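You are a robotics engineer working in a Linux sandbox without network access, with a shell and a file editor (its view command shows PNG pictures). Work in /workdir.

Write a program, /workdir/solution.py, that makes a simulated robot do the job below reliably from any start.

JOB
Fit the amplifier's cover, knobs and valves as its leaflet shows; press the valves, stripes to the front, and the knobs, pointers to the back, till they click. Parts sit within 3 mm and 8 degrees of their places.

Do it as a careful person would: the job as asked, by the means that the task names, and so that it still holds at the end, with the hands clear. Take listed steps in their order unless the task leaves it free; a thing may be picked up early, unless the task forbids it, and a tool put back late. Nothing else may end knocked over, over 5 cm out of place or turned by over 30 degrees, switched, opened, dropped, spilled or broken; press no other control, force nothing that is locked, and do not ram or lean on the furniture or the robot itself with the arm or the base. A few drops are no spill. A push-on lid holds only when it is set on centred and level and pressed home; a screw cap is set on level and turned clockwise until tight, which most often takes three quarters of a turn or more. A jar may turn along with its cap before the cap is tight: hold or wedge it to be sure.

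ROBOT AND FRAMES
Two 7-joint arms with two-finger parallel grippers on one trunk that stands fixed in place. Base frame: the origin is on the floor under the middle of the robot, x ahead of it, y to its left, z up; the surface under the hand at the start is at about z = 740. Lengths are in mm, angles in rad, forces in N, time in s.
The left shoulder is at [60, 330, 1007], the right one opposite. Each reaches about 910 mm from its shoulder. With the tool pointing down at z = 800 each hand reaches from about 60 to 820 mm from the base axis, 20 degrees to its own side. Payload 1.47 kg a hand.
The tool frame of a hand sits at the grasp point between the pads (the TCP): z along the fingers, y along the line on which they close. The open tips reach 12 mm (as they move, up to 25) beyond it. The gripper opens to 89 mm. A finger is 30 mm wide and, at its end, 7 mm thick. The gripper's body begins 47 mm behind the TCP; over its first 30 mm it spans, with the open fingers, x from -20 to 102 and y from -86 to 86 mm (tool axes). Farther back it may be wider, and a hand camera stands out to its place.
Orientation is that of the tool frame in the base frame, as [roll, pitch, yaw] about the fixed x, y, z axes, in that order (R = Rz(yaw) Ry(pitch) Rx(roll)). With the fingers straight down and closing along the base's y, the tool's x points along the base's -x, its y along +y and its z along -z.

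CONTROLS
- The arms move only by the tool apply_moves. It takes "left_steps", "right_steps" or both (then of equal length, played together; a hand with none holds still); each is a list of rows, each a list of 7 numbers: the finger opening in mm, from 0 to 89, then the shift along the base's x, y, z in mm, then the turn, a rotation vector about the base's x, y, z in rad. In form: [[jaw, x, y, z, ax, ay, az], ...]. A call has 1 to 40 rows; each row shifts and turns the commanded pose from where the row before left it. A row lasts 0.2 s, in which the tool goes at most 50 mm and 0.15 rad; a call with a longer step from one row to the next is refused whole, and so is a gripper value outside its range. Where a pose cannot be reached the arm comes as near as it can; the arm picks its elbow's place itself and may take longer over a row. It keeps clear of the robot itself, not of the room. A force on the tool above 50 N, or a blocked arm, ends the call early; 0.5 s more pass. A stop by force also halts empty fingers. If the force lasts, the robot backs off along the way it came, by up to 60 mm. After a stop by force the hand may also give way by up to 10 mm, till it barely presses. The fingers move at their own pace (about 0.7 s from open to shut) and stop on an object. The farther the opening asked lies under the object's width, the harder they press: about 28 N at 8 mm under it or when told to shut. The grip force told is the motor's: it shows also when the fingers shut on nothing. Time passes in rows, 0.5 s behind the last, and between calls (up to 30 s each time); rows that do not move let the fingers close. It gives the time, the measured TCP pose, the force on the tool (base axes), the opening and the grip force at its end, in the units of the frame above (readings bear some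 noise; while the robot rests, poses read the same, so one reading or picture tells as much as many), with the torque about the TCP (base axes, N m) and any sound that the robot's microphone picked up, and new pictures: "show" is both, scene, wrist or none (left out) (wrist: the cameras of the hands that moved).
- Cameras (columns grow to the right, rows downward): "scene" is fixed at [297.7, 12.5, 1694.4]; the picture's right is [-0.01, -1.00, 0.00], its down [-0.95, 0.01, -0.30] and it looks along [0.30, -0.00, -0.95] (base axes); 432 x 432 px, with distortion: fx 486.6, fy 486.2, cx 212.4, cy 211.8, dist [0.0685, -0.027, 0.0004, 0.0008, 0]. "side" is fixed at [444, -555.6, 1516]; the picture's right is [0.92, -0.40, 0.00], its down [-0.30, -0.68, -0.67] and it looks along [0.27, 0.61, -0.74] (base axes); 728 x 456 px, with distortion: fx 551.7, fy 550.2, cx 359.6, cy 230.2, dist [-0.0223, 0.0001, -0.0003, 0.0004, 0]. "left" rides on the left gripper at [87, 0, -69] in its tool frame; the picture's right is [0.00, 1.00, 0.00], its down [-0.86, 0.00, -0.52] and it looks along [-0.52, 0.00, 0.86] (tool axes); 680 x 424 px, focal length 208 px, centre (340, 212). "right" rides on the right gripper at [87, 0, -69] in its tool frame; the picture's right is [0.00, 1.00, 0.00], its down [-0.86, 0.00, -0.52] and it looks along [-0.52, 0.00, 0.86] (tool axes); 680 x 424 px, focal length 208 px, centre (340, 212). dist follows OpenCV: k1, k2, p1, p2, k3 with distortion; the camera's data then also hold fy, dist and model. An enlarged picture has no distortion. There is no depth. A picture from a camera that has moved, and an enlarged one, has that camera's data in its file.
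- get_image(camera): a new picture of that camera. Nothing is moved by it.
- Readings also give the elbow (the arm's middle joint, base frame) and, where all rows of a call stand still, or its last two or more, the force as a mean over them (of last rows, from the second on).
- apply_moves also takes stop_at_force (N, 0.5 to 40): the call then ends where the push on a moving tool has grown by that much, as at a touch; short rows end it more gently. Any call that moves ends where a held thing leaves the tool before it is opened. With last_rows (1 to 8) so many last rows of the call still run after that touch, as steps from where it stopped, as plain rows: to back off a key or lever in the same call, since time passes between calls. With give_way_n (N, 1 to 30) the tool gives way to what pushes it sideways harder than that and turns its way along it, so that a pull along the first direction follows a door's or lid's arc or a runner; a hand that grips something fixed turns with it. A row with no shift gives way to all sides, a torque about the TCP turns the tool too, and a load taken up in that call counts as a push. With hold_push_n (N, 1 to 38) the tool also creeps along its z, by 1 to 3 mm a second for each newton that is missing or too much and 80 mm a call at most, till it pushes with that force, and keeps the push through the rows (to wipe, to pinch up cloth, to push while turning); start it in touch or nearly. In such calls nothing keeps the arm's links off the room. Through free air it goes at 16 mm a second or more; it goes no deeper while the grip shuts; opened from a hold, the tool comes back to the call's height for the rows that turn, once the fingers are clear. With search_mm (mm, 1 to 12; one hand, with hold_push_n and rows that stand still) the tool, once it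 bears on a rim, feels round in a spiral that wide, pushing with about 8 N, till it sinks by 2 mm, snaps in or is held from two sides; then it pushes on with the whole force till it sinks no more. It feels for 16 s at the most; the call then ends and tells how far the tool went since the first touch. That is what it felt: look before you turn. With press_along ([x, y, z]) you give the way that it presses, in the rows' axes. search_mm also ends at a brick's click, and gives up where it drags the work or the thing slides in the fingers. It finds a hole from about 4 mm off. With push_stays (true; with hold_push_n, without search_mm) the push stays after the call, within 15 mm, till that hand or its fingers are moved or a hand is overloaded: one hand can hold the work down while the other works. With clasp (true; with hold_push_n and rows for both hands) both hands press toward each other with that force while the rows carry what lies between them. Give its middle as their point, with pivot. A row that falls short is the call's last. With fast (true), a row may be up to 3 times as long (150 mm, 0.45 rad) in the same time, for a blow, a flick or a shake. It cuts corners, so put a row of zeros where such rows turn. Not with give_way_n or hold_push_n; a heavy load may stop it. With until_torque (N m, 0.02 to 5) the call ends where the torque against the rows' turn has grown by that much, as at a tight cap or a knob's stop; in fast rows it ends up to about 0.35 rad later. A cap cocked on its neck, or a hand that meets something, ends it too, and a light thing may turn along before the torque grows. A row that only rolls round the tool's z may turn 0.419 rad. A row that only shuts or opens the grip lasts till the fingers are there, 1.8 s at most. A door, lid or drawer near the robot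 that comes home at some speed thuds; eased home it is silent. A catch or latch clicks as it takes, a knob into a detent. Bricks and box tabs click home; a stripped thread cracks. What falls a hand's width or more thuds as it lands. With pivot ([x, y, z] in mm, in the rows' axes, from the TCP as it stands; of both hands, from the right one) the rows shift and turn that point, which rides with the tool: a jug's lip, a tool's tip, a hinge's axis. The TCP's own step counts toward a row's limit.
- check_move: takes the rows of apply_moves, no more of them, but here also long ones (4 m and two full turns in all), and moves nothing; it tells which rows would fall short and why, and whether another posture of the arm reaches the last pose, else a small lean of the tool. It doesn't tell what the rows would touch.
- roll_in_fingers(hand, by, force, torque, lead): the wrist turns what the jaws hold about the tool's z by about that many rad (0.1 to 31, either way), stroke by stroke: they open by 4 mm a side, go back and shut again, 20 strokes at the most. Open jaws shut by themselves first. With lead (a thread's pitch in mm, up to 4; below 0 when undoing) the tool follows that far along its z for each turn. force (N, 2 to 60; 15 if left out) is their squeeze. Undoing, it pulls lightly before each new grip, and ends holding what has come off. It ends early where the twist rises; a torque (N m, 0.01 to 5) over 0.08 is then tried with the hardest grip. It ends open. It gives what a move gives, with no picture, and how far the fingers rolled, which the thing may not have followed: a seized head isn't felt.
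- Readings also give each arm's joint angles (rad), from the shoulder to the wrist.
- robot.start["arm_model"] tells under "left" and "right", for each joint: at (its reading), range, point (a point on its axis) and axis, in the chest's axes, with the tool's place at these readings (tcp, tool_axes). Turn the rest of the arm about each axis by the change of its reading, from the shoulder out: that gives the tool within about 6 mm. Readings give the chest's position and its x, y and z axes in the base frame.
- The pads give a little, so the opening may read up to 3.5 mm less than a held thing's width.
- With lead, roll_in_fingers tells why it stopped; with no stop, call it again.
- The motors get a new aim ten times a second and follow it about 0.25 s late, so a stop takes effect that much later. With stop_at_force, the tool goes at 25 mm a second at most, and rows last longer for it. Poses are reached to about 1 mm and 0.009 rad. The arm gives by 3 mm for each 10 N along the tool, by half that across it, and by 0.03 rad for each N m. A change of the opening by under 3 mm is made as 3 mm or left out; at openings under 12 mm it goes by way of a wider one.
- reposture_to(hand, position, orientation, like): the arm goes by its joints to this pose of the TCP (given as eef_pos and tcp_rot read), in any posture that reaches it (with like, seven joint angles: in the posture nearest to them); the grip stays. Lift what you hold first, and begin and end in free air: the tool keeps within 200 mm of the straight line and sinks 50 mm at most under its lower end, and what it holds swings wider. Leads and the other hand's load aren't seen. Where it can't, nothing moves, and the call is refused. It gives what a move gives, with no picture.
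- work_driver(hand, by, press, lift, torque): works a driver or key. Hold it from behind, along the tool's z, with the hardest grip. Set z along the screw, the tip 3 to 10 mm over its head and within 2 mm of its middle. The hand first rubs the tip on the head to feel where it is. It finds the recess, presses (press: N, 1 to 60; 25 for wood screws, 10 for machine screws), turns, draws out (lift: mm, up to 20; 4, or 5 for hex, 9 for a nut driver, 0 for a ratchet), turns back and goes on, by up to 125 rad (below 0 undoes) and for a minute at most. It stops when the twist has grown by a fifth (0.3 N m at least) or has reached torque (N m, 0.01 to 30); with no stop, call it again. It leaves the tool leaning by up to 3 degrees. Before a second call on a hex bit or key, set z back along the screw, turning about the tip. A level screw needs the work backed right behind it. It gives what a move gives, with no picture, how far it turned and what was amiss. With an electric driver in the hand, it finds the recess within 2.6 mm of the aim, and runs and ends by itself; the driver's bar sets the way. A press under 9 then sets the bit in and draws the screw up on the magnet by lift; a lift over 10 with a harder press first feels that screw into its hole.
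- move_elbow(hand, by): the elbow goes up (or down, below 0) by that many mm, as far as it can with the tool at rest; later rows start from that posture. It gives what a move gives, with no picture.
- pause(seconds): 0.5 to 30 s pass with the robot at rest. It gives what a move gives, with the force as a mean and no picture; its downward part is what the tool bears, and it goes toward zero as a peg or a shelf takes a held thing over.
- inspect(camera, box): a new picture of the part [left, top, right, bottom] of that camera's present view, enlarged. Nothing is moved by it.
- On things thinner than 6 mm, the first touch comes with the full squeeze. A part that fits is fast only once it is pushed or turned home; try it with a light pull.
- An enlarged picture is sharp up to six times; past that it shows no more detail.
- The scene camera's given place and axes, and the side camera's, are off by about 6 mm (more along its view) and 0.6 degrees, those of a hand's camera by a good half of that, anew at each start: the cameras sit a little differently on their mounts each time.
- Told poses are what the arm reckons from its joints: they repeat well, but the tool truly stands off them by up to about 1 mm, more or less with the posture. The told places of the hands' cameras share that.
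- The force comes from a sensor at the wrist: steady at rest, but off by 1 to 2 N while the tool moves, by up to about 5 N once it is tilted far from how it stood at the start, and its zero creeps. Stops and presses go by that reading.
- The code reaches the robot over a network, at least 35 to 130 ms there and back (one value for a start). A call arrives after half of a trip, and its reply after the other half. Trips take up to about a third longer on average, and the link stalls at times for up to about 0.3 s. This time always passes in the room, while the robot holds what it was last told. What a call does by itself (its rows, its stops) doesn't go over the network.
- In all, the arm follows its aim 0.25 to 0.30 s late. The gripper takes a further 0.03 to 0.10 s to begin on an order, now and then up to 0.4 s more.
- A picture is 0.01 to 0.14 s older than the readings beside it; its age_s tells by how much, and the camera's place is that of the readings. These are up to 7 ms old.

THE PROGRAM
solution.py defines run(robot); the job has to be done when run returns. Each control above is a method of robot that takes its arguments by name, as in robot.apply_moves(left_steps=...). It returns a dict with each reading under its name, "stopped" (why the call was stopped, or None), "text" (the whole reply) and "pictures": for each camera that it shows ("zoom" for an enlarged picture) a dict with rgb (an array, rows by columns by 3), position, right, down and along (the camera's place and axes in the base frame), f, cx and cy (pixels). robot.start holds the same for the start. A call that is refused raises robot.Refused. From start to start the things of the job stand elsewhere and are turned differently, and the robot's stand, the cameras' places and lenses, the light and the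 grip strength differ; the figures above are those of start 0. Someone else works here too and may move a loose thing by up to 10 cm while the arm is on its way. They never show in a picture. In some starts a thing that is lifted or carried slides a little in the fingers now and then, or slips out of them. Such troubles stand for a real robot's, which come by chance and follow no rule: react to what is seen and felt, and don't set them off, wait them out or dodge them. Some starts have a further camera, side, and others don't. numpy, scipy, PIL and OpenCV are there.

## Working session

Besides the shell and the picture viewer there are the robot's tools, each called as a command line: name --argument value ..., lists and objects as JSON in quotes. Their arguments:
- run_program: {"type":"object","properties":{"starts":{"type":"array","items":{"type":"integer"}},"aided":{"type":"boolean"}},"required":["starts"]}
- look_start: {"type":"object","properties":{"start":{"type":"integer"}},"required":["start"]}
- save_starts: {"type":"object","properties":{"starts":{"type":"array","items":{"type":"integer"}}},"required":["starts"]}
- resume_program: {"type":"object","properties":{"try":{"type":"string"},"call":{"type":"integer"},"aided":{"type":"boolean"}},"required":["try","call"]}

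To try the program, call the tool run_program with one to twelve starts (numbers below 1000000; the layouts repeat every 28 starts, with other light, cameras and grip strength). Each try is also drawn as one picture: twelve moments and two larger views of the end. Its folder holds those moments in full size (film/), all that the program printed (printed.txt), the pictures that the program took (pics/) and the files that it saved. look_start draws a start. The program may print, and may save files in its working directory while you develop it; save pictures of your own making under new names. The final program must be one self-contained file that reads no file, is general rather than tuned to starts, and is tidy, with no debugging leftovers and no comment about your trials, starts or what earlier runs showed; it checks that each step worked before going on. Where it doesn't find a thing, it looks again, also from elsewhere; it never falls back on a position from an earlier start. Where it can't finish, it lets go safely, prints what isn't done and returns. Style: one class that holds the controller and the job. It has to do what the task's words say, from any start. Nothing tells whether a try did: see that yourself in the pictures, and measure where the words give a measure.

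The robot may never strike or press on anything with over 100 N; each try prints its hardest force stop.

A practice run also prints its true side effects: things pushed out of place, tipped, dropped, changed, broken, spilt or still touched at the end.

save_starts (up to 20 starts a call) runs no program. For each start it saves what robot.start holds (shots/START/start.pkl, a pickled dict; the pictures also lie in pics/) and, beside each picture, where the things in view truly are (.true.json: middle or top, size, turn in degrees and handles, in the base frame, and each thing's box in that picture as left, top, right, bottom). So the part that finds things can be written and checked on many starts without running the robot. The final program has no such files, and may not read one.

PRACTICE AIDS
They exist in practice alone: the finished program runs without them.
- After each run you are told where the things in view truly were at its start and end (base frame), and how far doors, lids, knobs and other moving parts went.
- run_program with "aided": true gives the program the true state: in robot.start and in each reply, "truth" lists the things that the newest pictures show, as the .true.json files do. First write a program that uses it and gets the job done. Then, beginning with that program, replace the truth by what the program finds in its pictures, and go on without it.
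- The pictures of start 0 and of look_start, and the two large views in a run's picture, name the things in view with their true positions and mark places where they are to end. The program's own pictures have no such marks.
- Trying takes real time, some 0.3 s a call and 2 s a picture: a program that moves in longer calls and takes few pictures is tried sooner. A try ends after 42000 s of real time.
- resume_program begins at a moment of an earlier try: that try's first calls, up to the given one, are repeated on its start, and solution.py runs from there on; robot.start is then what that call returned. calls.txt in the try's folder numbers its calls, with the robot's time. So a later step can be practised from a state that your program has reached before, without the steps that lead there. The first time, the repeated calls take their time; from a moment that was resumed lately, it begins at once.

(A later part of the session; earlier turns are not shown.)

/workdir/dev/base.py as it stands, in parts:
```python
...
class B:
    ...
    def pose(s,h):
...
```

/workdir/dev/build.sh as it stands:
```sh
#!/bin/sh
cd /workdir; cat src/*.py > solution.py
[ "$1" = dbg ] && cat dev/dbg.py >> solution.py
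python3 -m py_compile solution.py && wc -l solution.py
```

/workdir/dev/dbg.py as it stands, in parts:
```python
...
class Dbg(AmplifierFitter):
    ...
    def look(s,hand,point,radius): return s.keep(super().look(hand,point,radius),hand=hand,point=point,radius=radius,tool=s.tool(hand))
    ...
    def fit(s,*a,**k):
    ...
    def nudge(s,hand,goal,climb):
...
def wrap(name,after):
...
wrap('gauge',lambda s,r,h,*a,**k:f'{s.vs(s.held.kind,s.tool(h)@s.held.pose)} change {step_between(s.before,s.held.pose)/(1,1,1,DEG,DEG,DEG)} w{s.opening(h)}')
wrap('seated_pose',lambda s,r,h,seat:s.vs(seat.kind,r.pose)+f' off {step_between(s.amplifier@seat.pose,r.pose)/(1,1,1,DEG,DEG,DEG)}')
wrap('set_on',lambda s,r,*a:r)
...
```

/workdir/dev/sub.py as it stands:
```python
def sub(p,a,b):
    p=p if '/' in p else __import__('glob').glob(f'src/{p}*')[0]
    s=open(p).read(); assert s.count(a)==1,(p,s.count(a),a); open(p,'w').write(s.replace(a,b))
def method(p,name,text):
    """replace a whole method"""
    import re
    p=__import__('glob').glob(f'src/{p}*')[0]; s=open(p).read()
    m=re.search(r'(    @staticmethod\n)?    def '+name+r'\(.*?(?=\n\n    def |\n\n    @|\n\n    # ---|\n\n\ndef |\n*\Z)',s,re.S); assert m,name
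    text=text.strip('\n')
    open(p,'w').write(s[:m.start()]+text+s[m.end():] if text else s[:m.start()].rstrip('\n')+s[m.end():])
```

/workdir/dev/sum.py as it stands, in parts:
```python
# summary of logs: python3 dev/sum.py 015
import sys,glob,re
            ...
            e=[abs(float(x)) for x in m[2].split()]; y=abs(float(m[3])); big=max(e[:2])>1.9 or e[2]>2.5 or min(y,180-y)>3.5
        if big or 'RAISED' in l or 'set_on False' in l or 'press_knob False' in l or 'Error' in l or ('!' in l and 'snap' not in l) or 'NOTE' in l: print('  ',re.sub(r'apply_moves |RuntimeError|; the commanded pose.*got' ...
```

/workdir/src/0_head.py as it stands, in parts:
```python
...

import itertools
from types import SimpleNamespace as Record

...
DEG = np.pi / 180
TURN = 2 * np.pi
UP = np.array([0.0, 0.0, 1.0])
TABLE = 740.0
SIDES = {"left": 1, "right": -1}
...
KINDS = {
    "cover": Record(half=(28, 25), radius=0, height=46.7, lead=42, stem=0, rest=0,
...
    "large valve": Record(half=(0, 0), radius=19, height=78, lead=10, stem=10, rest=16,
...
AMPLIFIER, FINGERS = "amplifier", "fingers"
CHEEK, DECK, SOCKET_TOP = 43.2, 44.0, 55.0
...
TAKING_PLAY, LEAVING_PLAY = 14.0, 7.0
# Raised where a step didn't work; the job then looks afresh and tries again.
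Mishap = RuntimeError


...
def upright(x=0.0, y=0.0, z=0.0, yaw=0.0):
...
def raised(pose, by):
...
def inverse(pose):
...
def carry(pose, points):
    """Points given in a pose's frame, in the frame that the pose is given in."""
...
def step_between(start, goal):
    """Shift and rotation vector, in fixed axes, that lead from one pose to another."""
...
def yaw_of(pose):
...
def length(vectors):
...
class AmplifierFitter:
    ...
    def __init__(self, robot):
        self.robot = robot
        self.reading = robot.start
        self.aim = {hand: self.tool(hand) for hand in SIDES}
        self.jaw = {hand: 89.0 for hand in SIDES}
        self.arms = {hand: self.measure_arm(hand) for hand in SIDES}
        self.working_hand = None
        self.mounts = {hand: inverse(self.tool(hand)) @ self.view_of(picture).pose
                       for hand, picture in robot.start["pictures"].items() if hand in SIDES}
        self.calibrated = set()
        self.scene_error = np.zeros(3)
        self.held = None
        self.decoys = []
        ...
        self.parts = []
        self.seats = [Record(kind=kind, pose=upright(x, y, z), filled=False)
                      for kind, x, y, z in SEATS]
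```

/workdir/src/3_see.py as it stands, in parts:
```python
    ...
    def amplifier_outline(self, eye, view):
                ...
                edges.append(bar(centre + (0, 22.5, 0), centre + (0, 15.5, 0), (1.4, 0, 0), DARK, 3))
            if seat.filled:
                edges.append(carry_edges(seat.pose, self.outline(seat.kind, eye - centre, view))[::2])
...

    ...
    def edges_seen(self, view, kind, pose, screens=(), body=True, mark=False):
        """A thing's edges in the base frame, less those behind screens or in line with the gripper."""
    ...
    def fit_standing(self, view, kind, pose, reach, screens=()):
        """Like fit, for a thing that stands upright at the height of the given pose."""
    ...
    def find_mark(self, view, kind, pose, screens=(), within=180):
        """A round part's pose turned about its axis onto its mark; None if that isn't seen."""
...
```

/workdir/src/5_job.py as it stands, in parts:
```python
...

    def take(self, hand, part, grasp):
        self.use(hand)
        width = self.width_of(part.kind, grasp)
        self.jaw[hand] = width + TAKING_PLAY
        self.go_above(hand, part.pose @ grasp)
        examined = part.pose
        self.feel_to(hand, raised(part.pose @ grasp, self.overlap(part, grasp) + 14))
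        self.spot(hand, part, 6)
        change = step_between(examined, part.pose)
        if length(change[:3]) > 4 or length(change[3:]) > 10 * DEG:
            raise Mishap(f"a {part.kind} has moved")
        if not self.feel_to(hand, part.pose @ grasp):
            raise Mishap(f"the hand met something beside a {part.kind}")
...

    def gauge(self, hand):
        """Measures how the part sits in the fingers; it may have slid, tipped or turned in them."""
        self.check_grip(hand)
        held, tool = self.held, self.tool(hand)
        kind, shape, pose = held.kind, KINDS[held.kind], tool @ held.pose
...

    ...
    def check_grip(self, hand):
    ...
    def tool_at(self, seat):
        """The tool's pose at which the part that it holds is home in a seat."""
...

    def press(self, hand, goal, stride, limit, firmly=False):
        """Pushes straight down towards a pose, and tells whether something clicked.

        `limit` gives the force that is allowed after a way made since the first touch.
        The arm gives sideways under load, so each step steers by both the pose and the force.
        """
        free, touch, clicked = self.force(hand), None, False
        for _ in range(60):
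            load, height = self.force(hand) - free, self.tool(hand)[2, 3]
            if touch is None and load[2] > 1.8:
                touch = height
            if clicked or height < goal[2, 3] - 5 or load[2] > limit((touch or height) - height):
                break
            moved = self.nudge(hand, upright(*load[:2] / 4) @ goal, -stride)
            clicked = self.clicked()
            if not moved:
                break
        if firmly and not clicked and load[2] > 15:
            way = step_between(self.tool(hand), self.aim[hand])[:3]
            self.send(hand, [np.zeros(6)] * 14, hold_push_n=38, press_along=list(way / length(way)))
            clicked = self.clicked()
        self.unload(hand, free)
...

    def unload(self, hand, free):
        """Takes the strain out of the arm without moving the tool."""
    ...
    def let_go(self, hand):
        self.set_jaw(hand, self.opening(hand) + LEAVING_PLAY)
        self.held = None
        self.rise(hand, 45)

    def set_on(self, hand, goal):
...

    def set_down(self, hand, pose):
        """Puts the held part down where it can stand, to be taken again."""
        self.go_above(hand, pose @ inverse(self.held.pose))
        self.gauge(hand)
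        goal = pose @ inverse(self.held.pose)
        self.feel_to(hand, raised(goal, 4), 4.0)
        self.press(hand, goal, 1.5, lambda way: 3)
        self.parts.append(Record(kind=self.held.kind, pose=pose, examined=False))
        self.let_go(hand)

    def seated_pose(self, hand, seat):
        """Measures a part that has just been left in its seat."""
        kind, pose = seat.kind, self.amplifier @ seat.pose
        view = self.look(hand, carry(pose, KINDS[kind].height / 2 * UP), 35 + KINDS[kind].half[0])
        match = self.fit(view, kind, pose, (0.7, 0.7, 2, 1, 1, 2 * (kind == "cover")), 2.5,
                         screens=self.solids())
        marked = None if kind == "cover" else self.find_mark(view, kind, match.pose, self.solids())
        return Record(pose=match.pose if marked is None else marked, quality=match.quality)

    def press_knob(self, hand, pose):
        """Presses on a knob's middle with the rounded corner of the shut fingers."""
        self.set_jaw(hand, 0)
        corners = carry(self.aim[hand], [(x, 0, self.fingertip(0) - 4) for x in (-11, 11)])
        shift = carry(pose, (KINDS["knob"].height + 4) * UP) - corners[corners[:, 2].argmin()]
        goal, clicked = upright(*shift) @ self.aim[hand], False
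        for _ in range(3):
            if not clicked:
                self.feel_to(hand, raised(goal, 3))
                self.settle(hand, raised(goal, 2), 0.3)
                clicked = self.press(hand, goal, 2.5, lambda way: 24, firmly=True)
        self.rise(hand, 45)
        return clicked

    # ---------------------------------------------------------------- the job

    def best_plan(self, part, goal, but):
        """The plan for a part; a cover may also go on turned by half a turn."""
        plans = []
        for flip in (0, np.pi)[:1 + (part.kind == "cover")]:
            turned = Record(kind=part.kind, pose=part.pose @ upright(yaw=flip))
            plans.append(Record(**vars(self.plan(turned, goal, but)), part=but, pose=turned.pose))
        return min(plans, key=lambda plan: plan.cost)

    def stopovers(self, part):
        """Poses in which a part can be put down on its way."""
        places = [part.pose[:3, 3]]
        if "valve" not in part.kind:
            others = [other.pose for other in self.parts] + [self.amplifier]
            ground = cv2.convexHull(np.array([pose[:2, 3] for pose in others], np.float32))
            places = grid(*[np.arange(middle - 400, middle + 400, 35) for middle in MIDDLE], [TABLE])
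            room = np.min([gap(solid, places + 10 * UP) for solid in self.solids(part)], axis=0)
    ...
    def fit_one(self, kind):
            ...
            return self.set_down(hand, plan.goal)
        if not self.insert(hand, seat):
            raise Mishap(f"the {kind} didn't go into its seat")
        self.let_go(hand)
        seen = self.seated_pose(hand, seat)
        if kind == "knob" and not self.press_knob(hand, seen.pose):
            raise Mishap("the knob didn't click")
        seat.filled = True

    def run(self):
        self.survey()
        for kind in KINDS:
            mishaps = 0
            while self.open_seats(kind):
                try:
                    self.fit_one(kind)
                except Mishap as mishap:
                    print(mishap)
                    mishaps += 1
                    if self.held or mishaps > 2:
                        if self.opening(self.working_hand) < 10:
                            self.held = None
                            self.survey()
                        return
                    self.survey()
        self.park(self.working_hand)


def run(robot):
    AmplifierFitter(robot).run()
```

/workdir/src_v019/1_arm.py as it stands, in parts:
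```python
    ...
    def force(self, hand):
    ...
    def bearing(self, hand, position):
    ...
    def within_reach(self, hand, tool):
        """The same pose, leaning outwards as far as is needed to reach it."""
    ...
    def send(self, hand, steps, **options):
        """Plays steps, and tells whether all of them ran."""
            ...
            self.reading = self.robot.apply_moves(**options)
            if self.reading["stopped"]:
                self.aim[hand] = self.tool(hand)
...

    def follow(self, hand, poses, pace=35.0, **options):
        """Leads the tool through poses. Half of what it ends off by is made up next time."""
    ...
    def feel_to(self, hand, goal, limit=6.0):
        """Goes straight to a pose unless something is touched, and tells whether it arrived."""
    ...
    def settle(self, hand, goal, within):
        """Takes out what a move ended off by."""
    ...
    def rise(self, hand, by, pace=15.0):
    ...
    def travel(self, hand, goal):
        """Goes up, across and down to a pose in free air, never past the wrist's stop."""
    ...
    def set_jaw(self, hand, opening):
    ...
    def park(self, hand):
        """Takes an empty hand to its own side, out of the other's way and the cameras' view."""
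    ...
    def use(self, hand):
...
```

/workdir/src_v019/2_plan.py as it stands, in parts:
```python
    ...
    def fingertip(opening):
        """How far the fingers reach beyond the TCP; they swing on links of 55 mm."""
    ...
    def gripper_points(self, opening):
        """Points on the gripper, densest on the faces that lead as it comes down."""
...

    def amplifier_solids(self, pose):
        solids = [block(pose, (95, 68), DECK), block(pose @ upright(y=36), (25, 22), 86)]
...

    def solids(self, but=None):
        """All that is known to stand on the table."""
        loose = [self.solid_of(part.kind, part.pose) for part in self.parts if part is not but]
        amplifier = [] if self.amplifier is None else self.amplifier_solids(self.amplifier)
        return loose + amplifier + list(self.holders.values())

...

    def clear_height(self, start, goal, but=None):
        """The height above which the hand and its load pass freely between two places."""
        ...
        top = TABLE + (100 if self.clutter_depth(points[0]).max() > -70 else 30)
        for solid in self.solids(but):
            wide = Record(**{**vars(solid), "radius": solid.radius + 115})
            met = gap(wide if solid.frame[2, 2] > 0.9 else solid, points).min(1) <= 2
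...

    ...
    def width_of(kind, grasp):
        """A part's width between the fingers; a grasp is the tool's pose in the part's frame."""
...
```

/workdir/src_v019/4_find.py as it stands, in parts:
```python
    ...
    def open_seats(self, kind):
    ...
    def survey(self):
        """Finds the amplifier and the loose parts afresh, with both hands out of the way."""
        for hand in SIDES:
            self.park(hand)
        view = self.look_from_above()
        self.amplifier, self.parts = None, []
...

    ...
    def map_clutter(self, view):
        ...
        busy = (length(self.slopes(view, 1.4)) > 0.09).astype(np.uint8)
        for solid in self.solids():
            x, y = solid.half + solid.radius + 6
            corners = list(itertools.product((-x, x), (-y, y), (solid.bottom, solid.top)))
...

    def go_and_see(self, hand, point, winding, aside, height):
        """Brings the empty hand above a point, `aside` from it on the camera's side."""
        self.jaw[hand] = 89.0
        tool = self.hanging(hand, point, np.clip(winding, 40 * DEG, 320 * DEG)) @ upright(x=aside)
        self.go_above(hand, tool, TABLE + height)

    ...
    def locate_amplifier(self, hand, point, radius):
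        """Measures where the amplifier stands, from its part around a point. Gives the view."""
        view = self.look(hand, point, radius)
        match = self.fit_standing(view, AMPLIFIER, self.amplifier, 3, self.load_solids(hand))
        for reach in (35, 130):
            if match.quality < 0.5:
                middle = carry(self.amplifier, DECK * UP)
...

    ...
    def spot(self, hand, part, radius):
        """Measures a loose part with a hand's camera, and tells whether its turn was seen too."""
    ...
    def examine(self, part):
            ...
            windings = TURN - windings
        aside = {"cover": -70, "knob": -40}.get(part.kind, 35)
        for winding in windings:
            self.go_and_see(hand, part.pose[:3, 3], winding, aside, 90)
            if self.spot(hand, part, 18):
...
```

```bash
cd /workdir && python3 - <<'E'
import sys; sys.path.insert(0,'dev')
from sub import *
sub('0_','''# Raised where a step didn't work; the job then looks afresh and tries again.
Mishap = RuntimeError
''','''# Where a part is tried, along the tool's x and y, as long as it misses its seat.
ASIDES = ((0, 0), (0, 0), (1.1, 0), (-1.1, 0), (0, 0.9), (0, -0.9), (2, 0), (-2, 0))
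# Raised where a step didn't work; the job then looks afresh and tries again, so many times.
Mishap, PATIENCE = RuntimeError, 8
''')
sub('0_','''        self.held = None
''','''        self.held = None
        self.clicked = False
''')
sub('0_','filled=False)','filled=False, fault="isn\'t fitted")')
sub('1_','''            if self.reading["stopped"]:''','''            self.clicked |= "snap" in str(self.reading.get("heard"))
            if self.reading["stopped"]:''')
sub('2_','def amplifier_solids(self, pose):','def amplifier_solids(self, pose, but=None):')
sub('2_','            if seat.filled:','            if seat.filled and seat is not but:')
sub('2_','self.amplifier_solids(self.amplifier)','self.amplifier_solids(self.amplifier, but)')
sub('2_','"""All that is known to stand on the table."""','"""All that is known to stand on the table, but for one loose or seated part."""')
sub('2_','def clear_height(self, start, goal, but=None):','def clear_height(self, start, goal):')
sub('2_','''        for solid in self.solids(but):
            wide''','''        for solid in self.solids():
            wide''')
method('2_','go_above','''
    def lowest(self, tool, opening):
        """The height of the lowest point of the gripper and of what it holds."""
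        points = self.gripper_points(opening)
        if self.held:
            points = np.vstack([points, carry(self.held.pose, -KINDS[self.held.kind].stem * UP)])
        return carry(tool, points)[:, 2].min()

    def go_above(self, hand, tool, opening=None, least=TABLE):
        """Brings the hand and its load over all that is in the way, to above a tool pose."""
        floor = max(least, self.clear_height(self.aim[hand][:3, 3], tool[:3, 3]))
        lift = floor - self.lowest(self.aim[hand], self.opening(hand))
        hover = floor - self.lowest(self.within_reach(hand, tool), opening or self.opening(hand))
        if self.rise(hand, max(lift, 0)):
            self.jaw[hand] = opening or self.jaw[hand]
            if self.travel(hand, raised(tool, max(hover, 0))):
                return
        raise Mishap(f"the {hand} hand was stopped on its way: {self.reading['stopped']}")
''')
sub('4_','''        self.jaw[hand] = 89.0
''','')
sub('4_','self.go_above(hand, tool, TABLE + height)','self.go_above(hand, tool, 89.0, TABLE + height)')
sub('4_','''        view = self.look(hand, point, radius)
        match = self.fit_standing(view, AMPLIFIER''','''        view = self.look(hand, point, radius)
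        if len(self.edges_seen(view, AMPLIFIER, self.amplifier, self.screens(hand))) < 36:
            return view
        match = self.fit_standing(view, AMPLIFIER''')
sub('4_','''from its part around a point. Gives the view."""''','''unless the load hides it. Gives the view."""''')
method('5_','overlap','''
    def approach(self, hand, part, grasp):
        """Brings the open fingers just above a part."""
        self.use(hand)
        tool, opening = part.pose @ grasp, self.width_of(part.kind, grasp) + TAKING_PLAY
        top = carry(part.pose, KINDS[part.kind].height * UP)[2]
        self.go_above(hand, tool, opening)
        self.feel_to(hand, raised(tool, top + 14 - self.lowest(tool, opening)))

    def grip(self, hand, part, grasp):
        width = self.width_of(part.kind, grasp)
        if not self.feel_to(hand, part.pose @ grasp):
            raise Mishap(f"the hand met something beside a {part.kind}")
        self.settle(hand, part.pose @ grasp, 0.5)
        self.set_jaw(hand, 0)
        if not width - 4 < self.opening(hand) < width + 2.5:
            self.set_jaw(hand, width + TAKING_PLAY)
            raise Mishap(f"the fingers missed a {part.kind}")
        self.held = Record(kind=part.kind, pose=inverse(self.tool(hand)) @ part.pose,
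                           home=part.pose)
        self.held.pose[1, 3] = 0.0
''')
method('5_','take','''
    def take(self, hand, part, grasp):
        self.approach(hand, part, grasp)
        examined = part.pose
        self.spot(hand, part, 6)
        change = step_between(examined, part.pose)
        if length(change[:3]) > 4 or length(change[3:]) > 10 * DEG:
            raise Mishap(f"a {part.kind} has moved")
        self.grip(hand, part, grasp)
        self.parts = [other for other in self.parts if other is not part]
        self.rise(hand, 15, pace=4.0)
''')
method('5_','clicked','')
method('5_','check_grip','''
    def holds(self, hand):
        """Whether a part that was taken is still in the fingers."""
        if self.opening(hand) < 12:
            self.held = None
        return self.held is not None
''')
sub('5_','''        self.check_grip(hand)
''','''        if not self.holds(hand):
            raise Mishap("a part has slipped out of the fingers")
''')
method('5_','press','''
    def press(self, hand, goal, stride, limit, firmly=False):
        """Pushes straight down towards a pose, until something clicks or the force is reached.

        `limit` gives the force that is allowed after a way made since the first touch.
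        The arm gives sideways under load, so each step steers by both the pose and the force.
        """
        free, touch, self.clicked = self.force(hand), None, False
        for _ in range(60):
            load, height = self.force(hand) - free, self.tool(hand)[2, 3]
            if touch is None and load[2] > 1.8:
                touch = height
            if self.clicked or height < goal[2, 3] - 5 or load[2] > limit((touch or height) - height):
                break
            if not self.nudge(hand, upright(*load[:2] / 4) @ goal, -stride):
                break
        if firmly and not self.clicked and load[2] > 15:
            way = step_between(self.tool(hand), self.aim[hand])[:3]
            self.send(hand, [np.zeros(6)] * 14, hold_push_n=38, press_along=list(way / length(way)))
        self.unload(hand, free)
''')
method('5_','set_on','''
    def lower(self, hand, goal, height):
        """Comes down to a height straight above a pose, or to just short of what it meets."""
        if not self.feel_to(hand, raised(goal, height), 4.0):
            self.rise(hand, 2)
        self.settle(hand, raised(goal, (self.tool(hand) - goal)[2, 3]), 0.15)

    def set_on(self, hand, goal, clicks):
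        """Lowers the held part till it rests or clicks. Tells whether it then is at its goal."""
        kind = self.held.kind
        self.lower(hand, goal, KINDS[kind].lead + 2.5)
        if not self.holds(hand):
            raise Mishap(f"the {kind} has slipped out of the fingers")
        if clicks:
            self.press(hand, goal, 1.5, lambda way: 32 if way > 2.2 else 10)
            return self.clicked
        self.press(hand, goal, 3 if kind == "cover" else 1.5, lambda way: 6)
        return -4 < (self.tool(hand) - goal)[2, 3] < 5
''')
method('5_','insert','''
    def line_up(self, hand, seat):
        """Brings the held part over its seat, measuring both from afar and from near by."""
        for _ in range(4):
            if length((self.tool_at(seat) - self.aim[hand])[:2, 3]) > 12:
                self.go_above(hand, self.tool_at(seat))
                self.gauge(hand)
                self.locate_amplifier(hand, carry(self.amplifier, DECK * UP), 110)
                continue
            self.feel_to(hand, raised(self.tool_at(seat), KINDS[seat.kind].lead + 35))
            self.gauge(hand)
            self.locate_amplifier(hand, carry(self.amplifier, seat.pose[:3, 3]), 70)
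            if length((self.tool_at(seat) - self.aim[hand])[:2, 3]) < 12:
                return
        raise Mishap(f"the {seat.kind} can't be lined up with its seat")

    def insert(self, hand, seat):
        for aside in ASIDES:
            self.line_up(hand, seat)
            if self.set_on(hand, self.tool_at(seat) @ upright(*aside), "valve" in seat.kind):
                return self.let_go(hand)
            self.rise(hand, 15, pace=3.0)
        raise Mishap(f"the {seat.kind} didn't go into its seat")
''')
method('5_','set_down','''
    def set_down(self, hand, pose):
        """Puts the held part down where it can stand, to be taken again."""
        self.go_above(hand, pose @ inverse(self.held.pose))
        with contextlib.suppress(Mishap):
            self.gauge(hand)
        if not self.holds(hand):
            raise Mishap("a part has slipped out of the fingers")
        for aside in ASIDES:
            if self.set_on(hand, pose @ inverse(self.held.pose) @ upright(*aside), clicks=False):
                break
        self.parts.append(Record(kind=self.held.kind, pose=pose, examined=False))
        self.let_go(hand)
''')
sub('0_','import itertools\n','import contextlib\nimport itertools\n')
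method('5_','seated_pose','''
    def seated_pose(self, hand, seat):
        """Measures a part in its seat. Its twist is None if the part or its mark isn't seen."""
        kind, home, screens = seat.kind, self.amplifier @ seat.pose, self.solids(seat)
        view = self.look(hand, carry(home, KINDS[kind].height / 2 * UP), 35 + KINDS[kind].half[0])
        match = self.fit(view, kind, home, (0.7, 0.7, 2, 0.5, 0.5, 2 * (kind == "cover")), 2.5,
                         screens=screens)
        if match.quality < 0.4:
            return Record(pose=home, twist=None)
        marked = match.pose if kind == "cover" else self.find_mark(view, kind, match.pose, screens, 45)
        return Record(pose=match.pose, twist=None if marked is None else yaw_of(inverse(home) @ marked))

    def twist_of(self, hand, seat):
        """How far a seated part is turned, seen from where the hand is or else from the front."""
        home = self.amplifier @ seat.pose
        front = yaw_of(home) + TURN / 4 - self.bearing(hand, home[:3, 3])
        twist = self.seated_pose(hand, seat).twist
        for swing in np.array([0, 45, -45]) * DEG:
            if twist is None:
                self.go_and_see(hand, home[:3, 3], (front + swing) % TURN, KINDS[seat.kind].vantage, 90)
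                self.locate_amplifier(hand, carry(self.amplifier, DECK * UP), 110)
                twist = self.seated_pose(hand, seat).twist
        return twist

    def true_up(self, seat):
        """Turns a part in its seat until it points the right way. Tells what stays wrong."""
        twist = self.twist_of(self.working_hand, seat)
        for _ in range(3):
            if twist is None or abs(twist) < 3.5 * DEG:
                break
            home = self.amplifier @ seat.pose
            part = Record(kind=seat.kind, pose=home @ upright(yaw=twist))
            plan = self.plan(part, home, seat)
            if not np.isfinite(plan.cost):
                break
            self.approach(plan.hand, part, plan.grasp)
            free = self.force(plan.hand)
            self.grip(plan.hand, part, plan.grasp)
            self.follow(plan.hand, [home @ inverse(part.pose) @ self.tool(plan.hand)])
            self.unload(plan.hand, free)
            self.let_go(plan.hand)
            twist = self.twist_of(plan.hand, seat)
        if twist is None:
            return "couldn't be checked"
        return "points the wrong way" if abs(twist) > 7 * DEG else None
''')
method('5_','press_knob','''
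    def press_knob(self, hand, seat):
        """Presses on a knob's middle with the rounded corner of the shut fingers, till it clicks."""
        top = carry(self.seated_pose(hand, seat).pose, KINDS["knob"].height * UP)
        self.set_jaw(hand, 0)
        corners = carry(self.aim[hand], [(x, 0, self.fingertip(0) - 4) for x in (-11, 11)])
        goal = upright(*top + 4 * UP - corners[corners[:, 2].argmin()]) @ self.aim[hand]
        for _ in range(3):
            self.lower(hand, goal, 3)
            self.press(hand, goal, 2.5, lambda way: 24, firmly=True)
            if self.clicked:
                break
        self.rise(hand, 45)
        return self.clicked
''')
s=open('src/5_job.py').read()
a=s.index('        if not self.insert(hand, seat):'); b=s.index('\n\ndef run(robot)')
s=s[:a]+'''        self.insert(hand, seat)
        seat.filled, seat.fault = True, "hasn't clicked"
        if kind != "knob" or self.press_knob(hand, seat):
            seat.fault = "couldn't be checked"
            seat.fault = self.true_up(seat)

    def clear_away(self):
        """Puts back what a hand still holds, and takes both hands out of the way."""
        if self.held and self.holds(self.working_hand):
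            self.set_down(self.working_hand, self.held.home)
        for hand in SIDES:
            self.park(hand)

    def attempt(self, *steps):
        """Does steps in their order, and tells whether they all worked."""
        try:
            for step in steps:
                step()
        except (Mishap, self.robot.Refused) as mishap:
            print(f"Interrupted: {mishap}.")
            return False
        return True

    def fit_all(self):
        for kind in KINDS:
            while self.open_seats(kind):
                self.fit_one(kind)

    def run(self):
        for _ in range(PATIENCE):
            if self.attempt(self.clear_away, self.survey, self.fit_all):
                break
        for _ in range(3):
            if self.attempt(self.clear_away):
                break
        faults = [f"a {seat.kind} {seat.fault}" for seat in self.seats if seat.fault]
        print("Not done: " + "; ".join(faults) + "." if faults else "The amplifier is complete.")
'''+s[b:]
open('src/5_job.py','w').write(s)
sub('4_','''afresh, with both hands out of the way."""
        for hand in SIDES:
            self.park(hand)
''','''afresh."""
''')
sub('dev/dbg.py',"""f' off {step_between(s.amplifier@seat.pose,r.pose)/(1,1,1,DEG,DEG,DEG)}')""","""f' off {step_between(s.amplifier@seat.pose,r.pose)[:3]} twist {r.twist and round(r.twist/DEG,1)}')
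wrap('true_up',lambda s,r,seat:f'NOTE {r}' if r else '')
wrap('grip',lambda s,r,h,p,g:'' if hasattr(p,'examined') else 'NOTE regrip '+p.kind)""")
E
grep -n "vantage" src/*; sed -n '/^# half/,/^}/p' src/0_head.py
```

```text
src/5_job.py:184:                self.go_and_see(hand, home[:3, 3], (front + swing) % TURN, KINDS[seat.kind].vantage, 90)
# half, radius, height: outer shape. lead: how far it slides onto its seat. stem: what sticks
# out under its origin. rest: its origin's height where it waits. It is gripped `grip` above
# its origin, `bite` behind the fingertips, with no corner of a finger lower than `floor`.
# A valve has a base of radius `base`, and a pale disc inside its glass at the height `disc`.
KINDS = {
    "cover": Record(half=(28, 25), radius=0, height=46.7, lead=42, stem=0, rest=0,
                    grip=36, bite=14, floor=12, wobble=(0, 1)),
    "knob": Record(half=(0, 0), radius=12.3, height=17.6, lead=11, stem=0, rest=0,
                   grip=9, bite=5, floor=3, wobble=(0, 0)),
    "large valve": Record(half=(0, 0), radius=19, height=78, lead=10, stem=10, rest=16,
                          grip=42, bite=11, floor=19, wobble=(2, 2), base=16, disc=57.3),
    "small valve": Record(half=(0, 0), radius=10.4, height=53, lead=10, stem=10, rest=16,
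                          grip=31, bite=11, floor=18, wobble=(0, 2), base=11.5, disc=39.2),
    "rectifier valve": Record(half=(0, 0), radius=13, height=62, lead=10, stem=10, rest=16,
                              grip=37, bite=14, floor=18, wobble=(0, 2), base=14, disc=45.8),
}
```

```bash
cd /workdir && python3 - <<'E'
import sys; sys.path.insert(0,'dev')
from sub import *
s=open('src/0_head.py').read()
s=s.replace('lead=42, stem=0, rest=0,','lead=42, stem=0, rest=0, vantage=-70,').replace('lead=11, stem=0, rest=0,','lead=11, stem=0, rest=0, vantage=-40,').replace('stem=10, rest=16,','stem=10, rest=16, vantage=35,')
s=s.replace('''# A valve has a base''','''# It is looked at with the hand `vantage` aside. wobble: how many degrees it tends to tip in
# the fingers, across and along the pads.
# A valve has a base''')
open('src/0_head.py','w').write(s)
sub('4_','''        aside = {"cover": -70, "knob": -40}.get(part.kind, 35)
''','')
sub('4_','winding, aside, 90)','winding, KINDS[part.kind].vantage, 90)')
sub('dev/sum.py',"or 'NOTE' in l","or 'NOTE' in l or 'twist None' in l")
E
dev/build.sh dbg
```

```text
1394 solution.py
```

run_program --starts '[3,4,9,12,11,13,14,15]' --aided true

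```text
start 3: the program ran to its end; ended at 677 s after 495 calls; force stops 0; side effects: none; picture: runs/021_start3/film.png
truly, at the start (base frame, mm): valve amplifier middle [686.0, 49.0, 783.0], turned -5.0 degrees; transformer cover middle [740.0, -138.0, 763.0], turned -95.0 degrees; large valve middle [805.0, 229.0, 790.0], turned -29.0 degrees; large valve middle [665.0, 175.0, 790.0], turned -124.0 degrees; rectifier valve middle [735.0, 202.0, 782.0], turned -99.0 degrees; small valve middle [626.0, -98.0, 777.0], turned -47.0 degrees; small valve middle [566.0, -90.0, 777.0], turned -132.0 degrees; control knob middle [670.0, -166.0, 749.0], turned -131.0 degrees; control knob middle [593.0, -196.0, 749.0], turned -46.0 degrees; gauze panel middle [612.0, -300.0, 787.0], turned -90.0 degrees; short valve holder middle [596.0, -94.0, 748.0], turned -97.0 degrees; gauze panel middle [654.0, -300.0, 787.0], turned -90.0 degrees
truly, at the end (base frame, mm): valve amplifier middle [686.0, 49.0, 783.0], turned -5.0 degrees; transformer cover middle [690.0, 85.0, 807.0], turned -6.0 degrees; large valve middle [751.0, 73.0, 829.0], turned -5.0 degrees; large valve middle [627.0, 85.0, 829.0], turned -5.0 degrees; rectifier valve middle [682.0, 7.0, 821.0], turned -6.0 degrees; small valve middle [645.0, 35.0, 817.0], turned -4.0 degrees; small valve middle [725.0, 28.0, 817.0], turned -6.0 degrees; control knob middle [752.0, -3.0, 793.0], turned -6.0 degrees; control knob middle [612.0, 10.0, 793.0], turned -6.0 degrees; thumb nut middle [569.0, -490.0, 748.0], turned -90.0 degrees; thumb nut middle [569.0, -420.0, 748.0], turned -90.0 degrees; gauze panel middle [612.0, -300.0, 787.0], turned -90.0 degrees; cheese safe frame middle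 [678.0, -455.0, 797.0], turned -90.0 degrees; gauze panel middle [654.0, -300.0, 787.0], turned -90.0 degrees
The amplifier is complete.
filled 8 calls 495 t 676.5

start 4: the program ran to its end; ended at 699 s after 489 calls; force stops 0; side effects: none; picture: runs/021_start4/film.png
truly, at the start (base frame, mm): valve amplifier middle [633.0, -1.0, 783.0], turned -106.0 degrees; transformer cover middle [416.0, 21.0, 763.0], turned 139.0 degrees; large valve middle [621.0, 174.0, 790.0], turned -55.0 degrees; large valve middle [472.0, 187.0, 790.0], turned -150.0 degrees; rectifier valve middle [547.0, 181.0, 782.0], turned -125.0 degrees; small valve middle [666.0, -158.0, 777.0], turned -38.0 degrees; small valve middle [606.0, -160.0, 777.0], turned -123.0 degrees; control knob middle [641.0, -242.0, 749.0], turned -151.0 degrees; control knob middle [469.0, -111.0, 749.0], turned 0.0 degrees; gauze panel middle [562.0, -350.0, 787.0], turned -90.0 degrees; gauze panel middle [604.0, -350.0, 787.0], turned -90.0 degrees; short valve holder middle [636.0, -159.0, 748.0], turned -88.0 degrees; gauze panel middle [646.0, -350.0, 787.0], turned -90.0 degrees; long valve holder middle [547.0, 181.0, 748.0], turned -95.0 degrees; panel holder middle [625.0, -350.0, 748.0], turned -90.0 degrees; gauze panel middle [688.0, -350.0, 787.0], turned -90.0 degrees
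truly, at the end (base frame, mm): valve amplifier middle [633.0, -1.0, 783.0], turned -106.0 degrees; transformer cover middle [668.0, -11.0, 807.0], turned 74.0 degrees; large valve middle [679.0, 50.0, 829.0], turned -107.0 degrees; large valve middle [645.0, -69.0, 829.0], turned -107.0 degrees; rectifier valve middle [593.0, 10.0, 821.0], turned -107.0 degrees; small valve middle [605.0, -35.0, 817.0], turned -106.0 degrees; small valve middle [627.0, 42.0, 817.0], turned -104.0 degrees; control knob middle [570.0, -56.0, 793.0], turned -106.0 degrees; control knob middle [608.0, 79.0, 793.0], turned -105.0 degrees; thumb nut middle [519.0, -470.0, 748.0], turned -90.0 degrees; thumb nut middle [519.0, -540.0, 748.0], turned -90.0 degrees; gauze panel middle [562.0, -350.0, 787.0], turned -90.0 degrees; gauze panel middle [604.0, -350.0, 787.0], turned -90.0 degrees; cheese safe frame middle [628.0, -505.0, 797.0], turned -90.0 degrees; gauze panel middle [646.0, -350.0, 787.0], turned -90.0 degrees; panel holder middle [625.0, -350.0, 748.0], turned -90.0 degrees
The amplifier is complete.
filled 8 calls 489 t 698.9

start 9: the program ran to its end; ended at 702 s after 492 calls; force stops 0; side effects: none; picture: runs/021_start9/film.png
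truly, at the start (base frame, mm): valve amplifier middle [690.0, -86.0, 783.0], turned -92.0 degrees; transformer cover middle [722.0, 181.0, 763.0], turned 38.0 degrees; large valve middle [628.0, 112.0, 790.0], turned -84.0 degrees; large valve middle [504.0, 197.0, 790.0], turned -179.0 degrees; rectifier valve middle [566.0, 154.0, 782.0], turned -154.0 degrees; small valve middle [534.0, -90.0, 777.0], turned -77.0 degrees; small valve middle [486.0, -54.0, 777.0], turned -162.0 degrees; control knob middle [568.0, -175.0, 749.0], turned -133.0 degrees; control knob middle [443.0, -185.0, 749.0], turned -66.0 degrees; gauze panel middle [512.0, -300.0, 787.0], turned -90.0 degrees; gauze panel middle [554.0, -300.0, 787.0], turned -90.0 degrees; short valve holder middle [510.0, -72.0, 748.0], turned -127.0 degrees; gauze panel middle [596.0, -300.0, 787.0], turned -90.0 degrees; long valve holder middle [566.0, 154.0, 748.0], turned -124.0 degrees; panel holder middle [575.0, -300.0, 748.0], turned -90.0 degrees; gauze panel middle [638.0, -300.0, 787.0], turned -90.0 degrees
truly, at the end (base frame, mm): valve amplifier middle [690.0, -86.0, 783.0], turned -92.0 degrees; transformer cover middle [726.0, -88.0, 807.0], turned 88.0 degrees; large valve middle [722.0, -25.0, 829.0], turned -93.0 degrees; large valve middle [717.0, -149.0, 829.0], turned -92.0 degrees; rectifier valve middle [648.0, -84.0, 821.0], turned -93.0 degrees; small valve middle [670.0, -125.0, 817.0], turned -92.0 degrees; small valve middle [674.0, -45.0, 817.0], turned -92.0 degrees; control knob middle [641.0, -154.0, 793.0], turned -93.0 degrees; control knob middle [647.0, -14.0, 793.0], turned -93.0 degrees; thumb nut middle [469.0, -490.0, 748.0], turned -90.0 degrees; thumb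 nut middle [469.0, -420.0, 748.0], turned -90.0 degrees; cheese safe frame middle [578.0, -455.0, 797.0], turned -90.0 degrees; gauze panel middle [512.0, -300.0, 787.0], turned -90.0 degrees; gauze panel middle [554.0, -300.0, 787.0], turned -90.0 degrees; gauze panel middle [596.0, -300.0, 787.0], turned -90.0 degrees; panel holder middle [575.0, -300.0, 748.0], turned -90.0 degrees
The amplifier is complete.
filled 8 calls 492 t 702.1

start 12: the program ran to its end; ended at 781 s after 497 calls; force stops 0; side effects: none; picture: runs/021_start12/film.png
truly, at the start (base frame, mm): valve amplifier middle [691.0, 296.0, 783.0], turned 70.0 degrees; transformer cover middle [480.0, 107.0, 763.0], turned -81.0 degrees; large valve middle [626.0, 465.0, 790.0], turned -45.0 degrees; large valve middle [476.0, 452.0, 790.0], turned -140.0 degrees; rectifier valve middle [551.0, 459.0, 782.0], turned -115.0 degrees; small valve middle [537.0, 211.0, 777.0], turned -44.0 degrees; small valve middle [478.0, 216.0, 777.0], turned -129.0 degrees; control knob middle [697.0, 52.0, 749.0], turned -121.0 degrees; control knob middle [649.0, 137.0, 749.0], turned -60.0 degrees; gauze panel middle [562.0, -50.0, 787.0], turned -90.0 degrees; gauze panel middle [604.0, -50.0, 787.0], turned -90.0 degrees; gauze panel middle [646.0, -50.0, 787.0], turned -90.0 degrees; panel holder middle [625.0, -50.0, 748.0], turned -90.0 degrees; thumb nut middle [519.0, -170.0, 748.0], turned -90.0 degrees; gauze panel middle [688.0, -50.0, 787.0], turned -90.0 degrees; short valve holder middle [508.0, 213.0, 748.0], turned -94.0 degrees
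truly, at the end (base frame, mm): valve amplifier middle [691.0, 296.0, 783.0], turned 70.0 degrees; transformer cover middle [656.0, 308.0, 807.0], turned -110.0 degrees; large valve middle [684.0, 364.0, 829.0], turned 69.0 degrees; large valve middle [641.0, 248.0, 829.0], turned 70.0 degrees; rectifier valve middle [730.0, 282.0, 821.0], turned 71.0 degrees; small valve middle [694.0, 252.0, 817.0], turned 70.0 degrees; small valve middle [721.0, 327.0, 817.0], turned 71.0 degrees; control knob middle [758.0, 346.0, 793.0], turned 71.0 degrees; control knob middle [710.0, 214.0, 793.0], turned 71.0 degrees; long valve holder middle [551.0, 459.0, 748.0], turned -85.0 degrees; thumb nut middle [519.0, -240.0, 748.0], turned -90.0 degrees; short valve holder middle [508.0, 213.0, 748.0], turned -94.0 degrees
Interrupted: a knob isn't where it was seen.
Interrupted: a large valve isn't where it was seen.
The amplifier is complete.
filled 8 calls 497 t 781.2

start 11: the program ran to its end; ended at 729 s after 470 calls; force stops 0; side effects: none; picture: runs/021_start11/film.png
truly, at the start (base frame, mm): valve amplifier middle [459.0, 156.0, 783.0], turned 51.0 degrees; transformer cover middle [620.0, 118.0, 763.0], turned -113.0 degrees; large valve middle [710.0, 348.0, 790.0], turned -41.0 degrees; large valve middle [562.0, 325.0, 790.0], turned -136.0 degrees; rectifier valve middle [636.0, 337.0, 782.0], turned -111.0 degrees; small valve middle [556.0, 2.0, 777.0], turned -38.0 degrees; small valve middle [496.0, 0.0, 777.0], turned -123.0 degrees; control knob middle [706.0, 47.0, 749.0], turned 8.0 degrees; control knob middle [647.0, 48.0, 749.0], turned -24.0 degrees; short valve holder middle [526.0, 1.0, 748.0], turned -88.0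 degrees; gauze panel middle [512.0, -200.0, 787.0], turned -90.0 degrees; gauze panel middle [554.0, -200.0, 787.0], turned -90.0 degrees; gauze panel middle [596.0, -200.0, 787.0], turned -90.0 degrees; gauze panel middle [638.0, -200.0, 787.0], turned -90.0 degrees; panel holder middle [575.0, -200.0, 748.0], turned -90.0 degrees; long valve holder middle [636.0, 337.0, 748.0], turned -81.0 degrees
truly, at the end (base frame, mm): valve amplifier middle [459.0, 156.0, 783.0], turned 51.0 degrees; transformer cover middle [431.0, 178.0, 807.0], turned -129.0 degrees; large valve middle [474.0, 223.0, 829.0], turned 50.0 degrees; large valve middle [396.0, 126.0, 829.0], turned 51.0 degrees; rectifier valve middle [491.0, 130.0, 821.0], turned 52.0 degrees; small valve middle [498.0, 176.0, 817.0], turned 51.0 degrees; small valve middle [447.0, 113.0, 817.0], turned 51.0 degrees; control knob middle [451.0, 72.0, 793.0], turned 51.0 degrees; control knob middle [538.0, 181.0, 793.0], turned 49.0 degrees; thumb nut middle [469.0, -390.0, 748.0], turned -90.0 degrees; thumb nut middle [469.0, -320.0, 748.0], turned -90.0 degrees; cheese safe frame middle [578.0, -355.0, 797.0], turned -90.0 degrees; gauze panel middle [512.0, -200.0, 787.0], turned -90.0 degrees; long valve holder middle [636.0, 337.0, 748.0], turned -81.0 degrees; gauze panel middle [554.0, -200.0, 787.0], turned -90.0 degrees
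Interrupted: a knob isn't where it was seen.
The amplifier is complete.
filled 8 calls 470 t 728.8

start 13: the program ran to its end; ended at 672 s after 479 calls; force stops 0; side effects: none; picture: runs/021_start13/film.png
truly, at the start (base frame, mm): valve amplifier middle [650.0, 15.0, 783.0], turned -96.0 degrees; transformer cover middle [462.0, -178.0, 763.0], turned 45.0 degrees; large valve middle [681.0, 201.0, 790.0], turned -44.0 degrees; large valve middle [531.0, 186.0, 790.0], turned -139.0 degrees; rectifier valve middle [606.0, 194.0, 782.0], turned -114.0 degrees; small valve middle [501.0, -87.0, 777.0], turned -76.0 degrees; small valve middle [452.0, -52.0, 777.0], turned -161.0 degrees; control knob middle [550.0, -150.0, 749.0], turned -146.0 degrees; control knob middle [661.0, -242.0, 749.0], turned -5.0 degrees; long valve holder middle [606.0, 194.0, 748.0], turned -84.0 degrees; short valve holder middle [477.0, -70.0, 748.0], turned -126.0 degrees; gauze panel middle [562.0, -350.0, 787.0], turned -90.0 degrees; gauze panel middle [604.0, -350.0, 787.0], turned -90.0 degrees; gauze panel middle [646.0, -350.0, 787.0], turned -90.0 degrees; panel holder middle [625.0, -350.0, 748.0], turned -90.0 degrees; gauze panel middle [688.0, -350.0, 787.0], turned -90.0 degrees
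truly, at the end (base frame, mm): valve amplifier middle [650.0, 15.0, 783.0], turned -96.0 degrees; transformer cover middle [686.0, 11.0, 807.0], turned 84.0 degrees; large valve middle [686.0, 73.0, 829.0], turned -96.0 degrees; large valve middle [673.0, -50.0, 829.0], turned -96.0 degrees; rectifier valve middle [608.0, 19.0, 821.0], turned -96.0 degrees; small valve middle [627.0, -23.0, 817.0], turned -97.0 degrees; small valve middle [636.0, 56.0, 817.0], turned -95.0 degrees; control knob middle [611.0, 89.0, 793.0], turned -97.0 degrees; control knob middle [596.0, -50.0, 793.0], turned -96.0 degrees; thumb nut middle [519.0, -470.0, 748.0], turned -90.0 degrees; thumb nut middle [519.0, -540.0, 748.0], turned -90.0 degrees; gauze panel middle [562.0, -350.0, 787.0], turned -90.0 degrees; gauze panel middle [604.0, -350.0, 787.0], turned -90.0 degrees; cheese safe frame middle [628.0, -505.0, 797.0], turned -90.0 degrees; gauze panel middle [646.0, -350.0, 787.0], turned -90.0 degrees; panel holder middle [625.0, -350.0, 748.0], turned -90.0 degrees
The amplifier is complete.
filled 8 calls 479 t 671.6

start 14: the program ran to its end; ended at 692 s after 469 calls; force stops 0; side effects: none; picture: runs/021_start14/film.png
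truly, at the start (base frame, mm): valve amplifier middle [525.0, 54.0, 783.0], turned -37.0 degrees; transformer cover middle [698.0, 101.0, 763.0], turned -88.0 degrees; large valve middle [684.0, 212.0, 790.0], turned -53.0 degrees; large valve middle [534.0, 221.0, 790.0], turned -148.0 degrees; rectifier valve middle [609.0, 217.0, 782.0], turned -123.0 degrees; small valve middle [620.0, -101.0, 777.0], turned -34.0 degrees; small valve middle [561.0, -108.0, 777.0], turned -119.0 degrees; control knob middle [474.0, -107.0, 749.0], turned -129.0 degrees; control knob middle [527.0, -184.0, 749.0], turned -49.0 degrees; gauze panel middle [512.0, -300.0, 787.0], turned -90.0 degrees; gauze panel middle [554.0, -300.0, 787.0], turned -90.0 degrees; short valve holder middle [590.0, -104.0, 748.0], turned -84.0 degrees; gauze panel middle [596.0, -300.0, 787.0], turned -90.0 degrees; gauze panel middle [638.0, -300.0, 787.0], turned -90.0 degrees; panel holder middle [575.0, -300.0, 748.0], turned -90.0 degrees; thumb nut middle [469.0, -420.0, 748.0], turned -90.0 degrees
truly, at the end (base frame, mm): valve amplifier middle [525.0, 54.0, 783.0], turned -37.0 degrees; transformer cover middle [547.0, 82.0, 807.0], turned -37.0 degrees; large valve middle [494.0, 115.0, 829.0], turned -38.0 degrees; large valve middle [593.0, 40.0, 829.0], turned -37.0 degrees; rectifier valve middle [500.0, 20.0, 821.0], turned -40.0 degrees; small valve middle [483.0, 64.0, 817.0], turned -38.0 degrees; small valve middle [546.0, 16.0, 817.0], turned -39.0 degrees; control knob middle [553.0, -25.0, 793.0], turned -37.0 degrees; control knob middle [442.0, 60.0, 793.0], turned -37.0 degrees; thumb nut middle [469.0, -490.0, 748.0], turned -90.0 degrees; thumb nut middle [469.0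, -420.0, 748.0], turned -90.0 degrees; cheese safe frame middle [578.0, -455.0, 797.0], turned -90.0 degrees; gauze panel middle [512.0, -300.0, 787.0], turned -90.0 degrees; gauze panel middle [554.0, -300.0, 787.0], turned -90.0 degrees; gauze panel middle [596.0, -300.0, 787.0], turned -90.0 degrees; panel holder middle [575.0, -300.0, 748.0], turned -90.0 degrees
The amplifier is complete.
filled 8 calls 469 t 692.2

start 15: the program ran to its end; ended at 683 s after 461 calls; force stops 0; side effects: none; picture: runs/021_start15/film.png
truly, at the start (base frame, mm): valve amplifier middle [685.0, -68.0, 783.0], turned -85.0 degrees; transformer cover middle [322.0, -127.0, 763.0], turned -169.0 degrees; large valve middle [615.0, 209.0, 790.0], turned -60.0 degrees; large valve middle [467.0, 235.0, 790.0], turned -155.0 degrees; rectifier valve middle [541.0, 222.0, 782.0], turned -130.0 degrees; small valve middle [562.0, -88.0, 777.0], turned -46.0 degrees; small valve middle [503.0, -82.0, 777.0], turned -131.0 degrees; control knob middle [447.0, -46.0, 749.0], turned -144.0 degrees; control knob middle [439.0, -172.0, 749.0], turned -5.0 degrees; long valve holder middle [541.0, 222.0, 748.0], turned -100.0 degrees; short valve holder middle [533.0, -85.0, 748.0], turned -96.0 degrees; gauze panel middle [512.0, -300.0, 787.0], turned -90.0 degrees; gauze panel middle [554.0, -300.0, 787.0], turned -90.0 degrees; gauze panel middle [596.0, -300.0, 787.0], turned -90.0 degrees; panel holder middle [575.0, -300.0, 748.0], turned -90.0 degrees; gauze panel middle [638.0, -300.0, 787.0], turned -90.0 degrees
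truly, at the end (base frame, mm): valve amplifier middle [685.0, -68.0, 783.0], turned -85.0 degrees; transformer cover middle [721.0, -65.0, 807.0], turned 95.0 degrees; large valve middle [709.0, -3.0, 829.0], turned -85.0 degrees; large valve middle [720.0, -127.0, 829.0], turned -85.0 degrees; rectifier valve middle [643.0, -71.0, 821.0], turned -85.0 degrees; small valve middle [664.0, -30.0, 817.0], turned -84.0 degrees; small valve middle [671.0, -109.0, 817.0], turned -85.0 degrees; control knob middle [633.0, -2.0, 793.0], turned -84.0 degrees; control knob middle [645.0, -142.0, 793.0], turned -85.0 degrees; thumb nut middle [469.0, -490.0, 748.0], turned -90.0 degrees; thumb nut middle [469.0, -420.0, 748.0], turned -90.0 degrees; cheese safe frame middle [578.0, -455.0, 797.0], turned -90.0 degrees; gauze panel middle [512.0, -300.0, 787.0], turned -90.0 degrees; gauze panel middle [554.0, -300.0, 787.0], turned -90.0 degrees; gauze panel middle [596.0, -300.0, 787.0], turned -90.0 degrees; panel holder middle [575.0, -300.0, 748.0], turned -90.0 degrees
The amplifier is complete.
filled 8 calls 461 t 682.6
```

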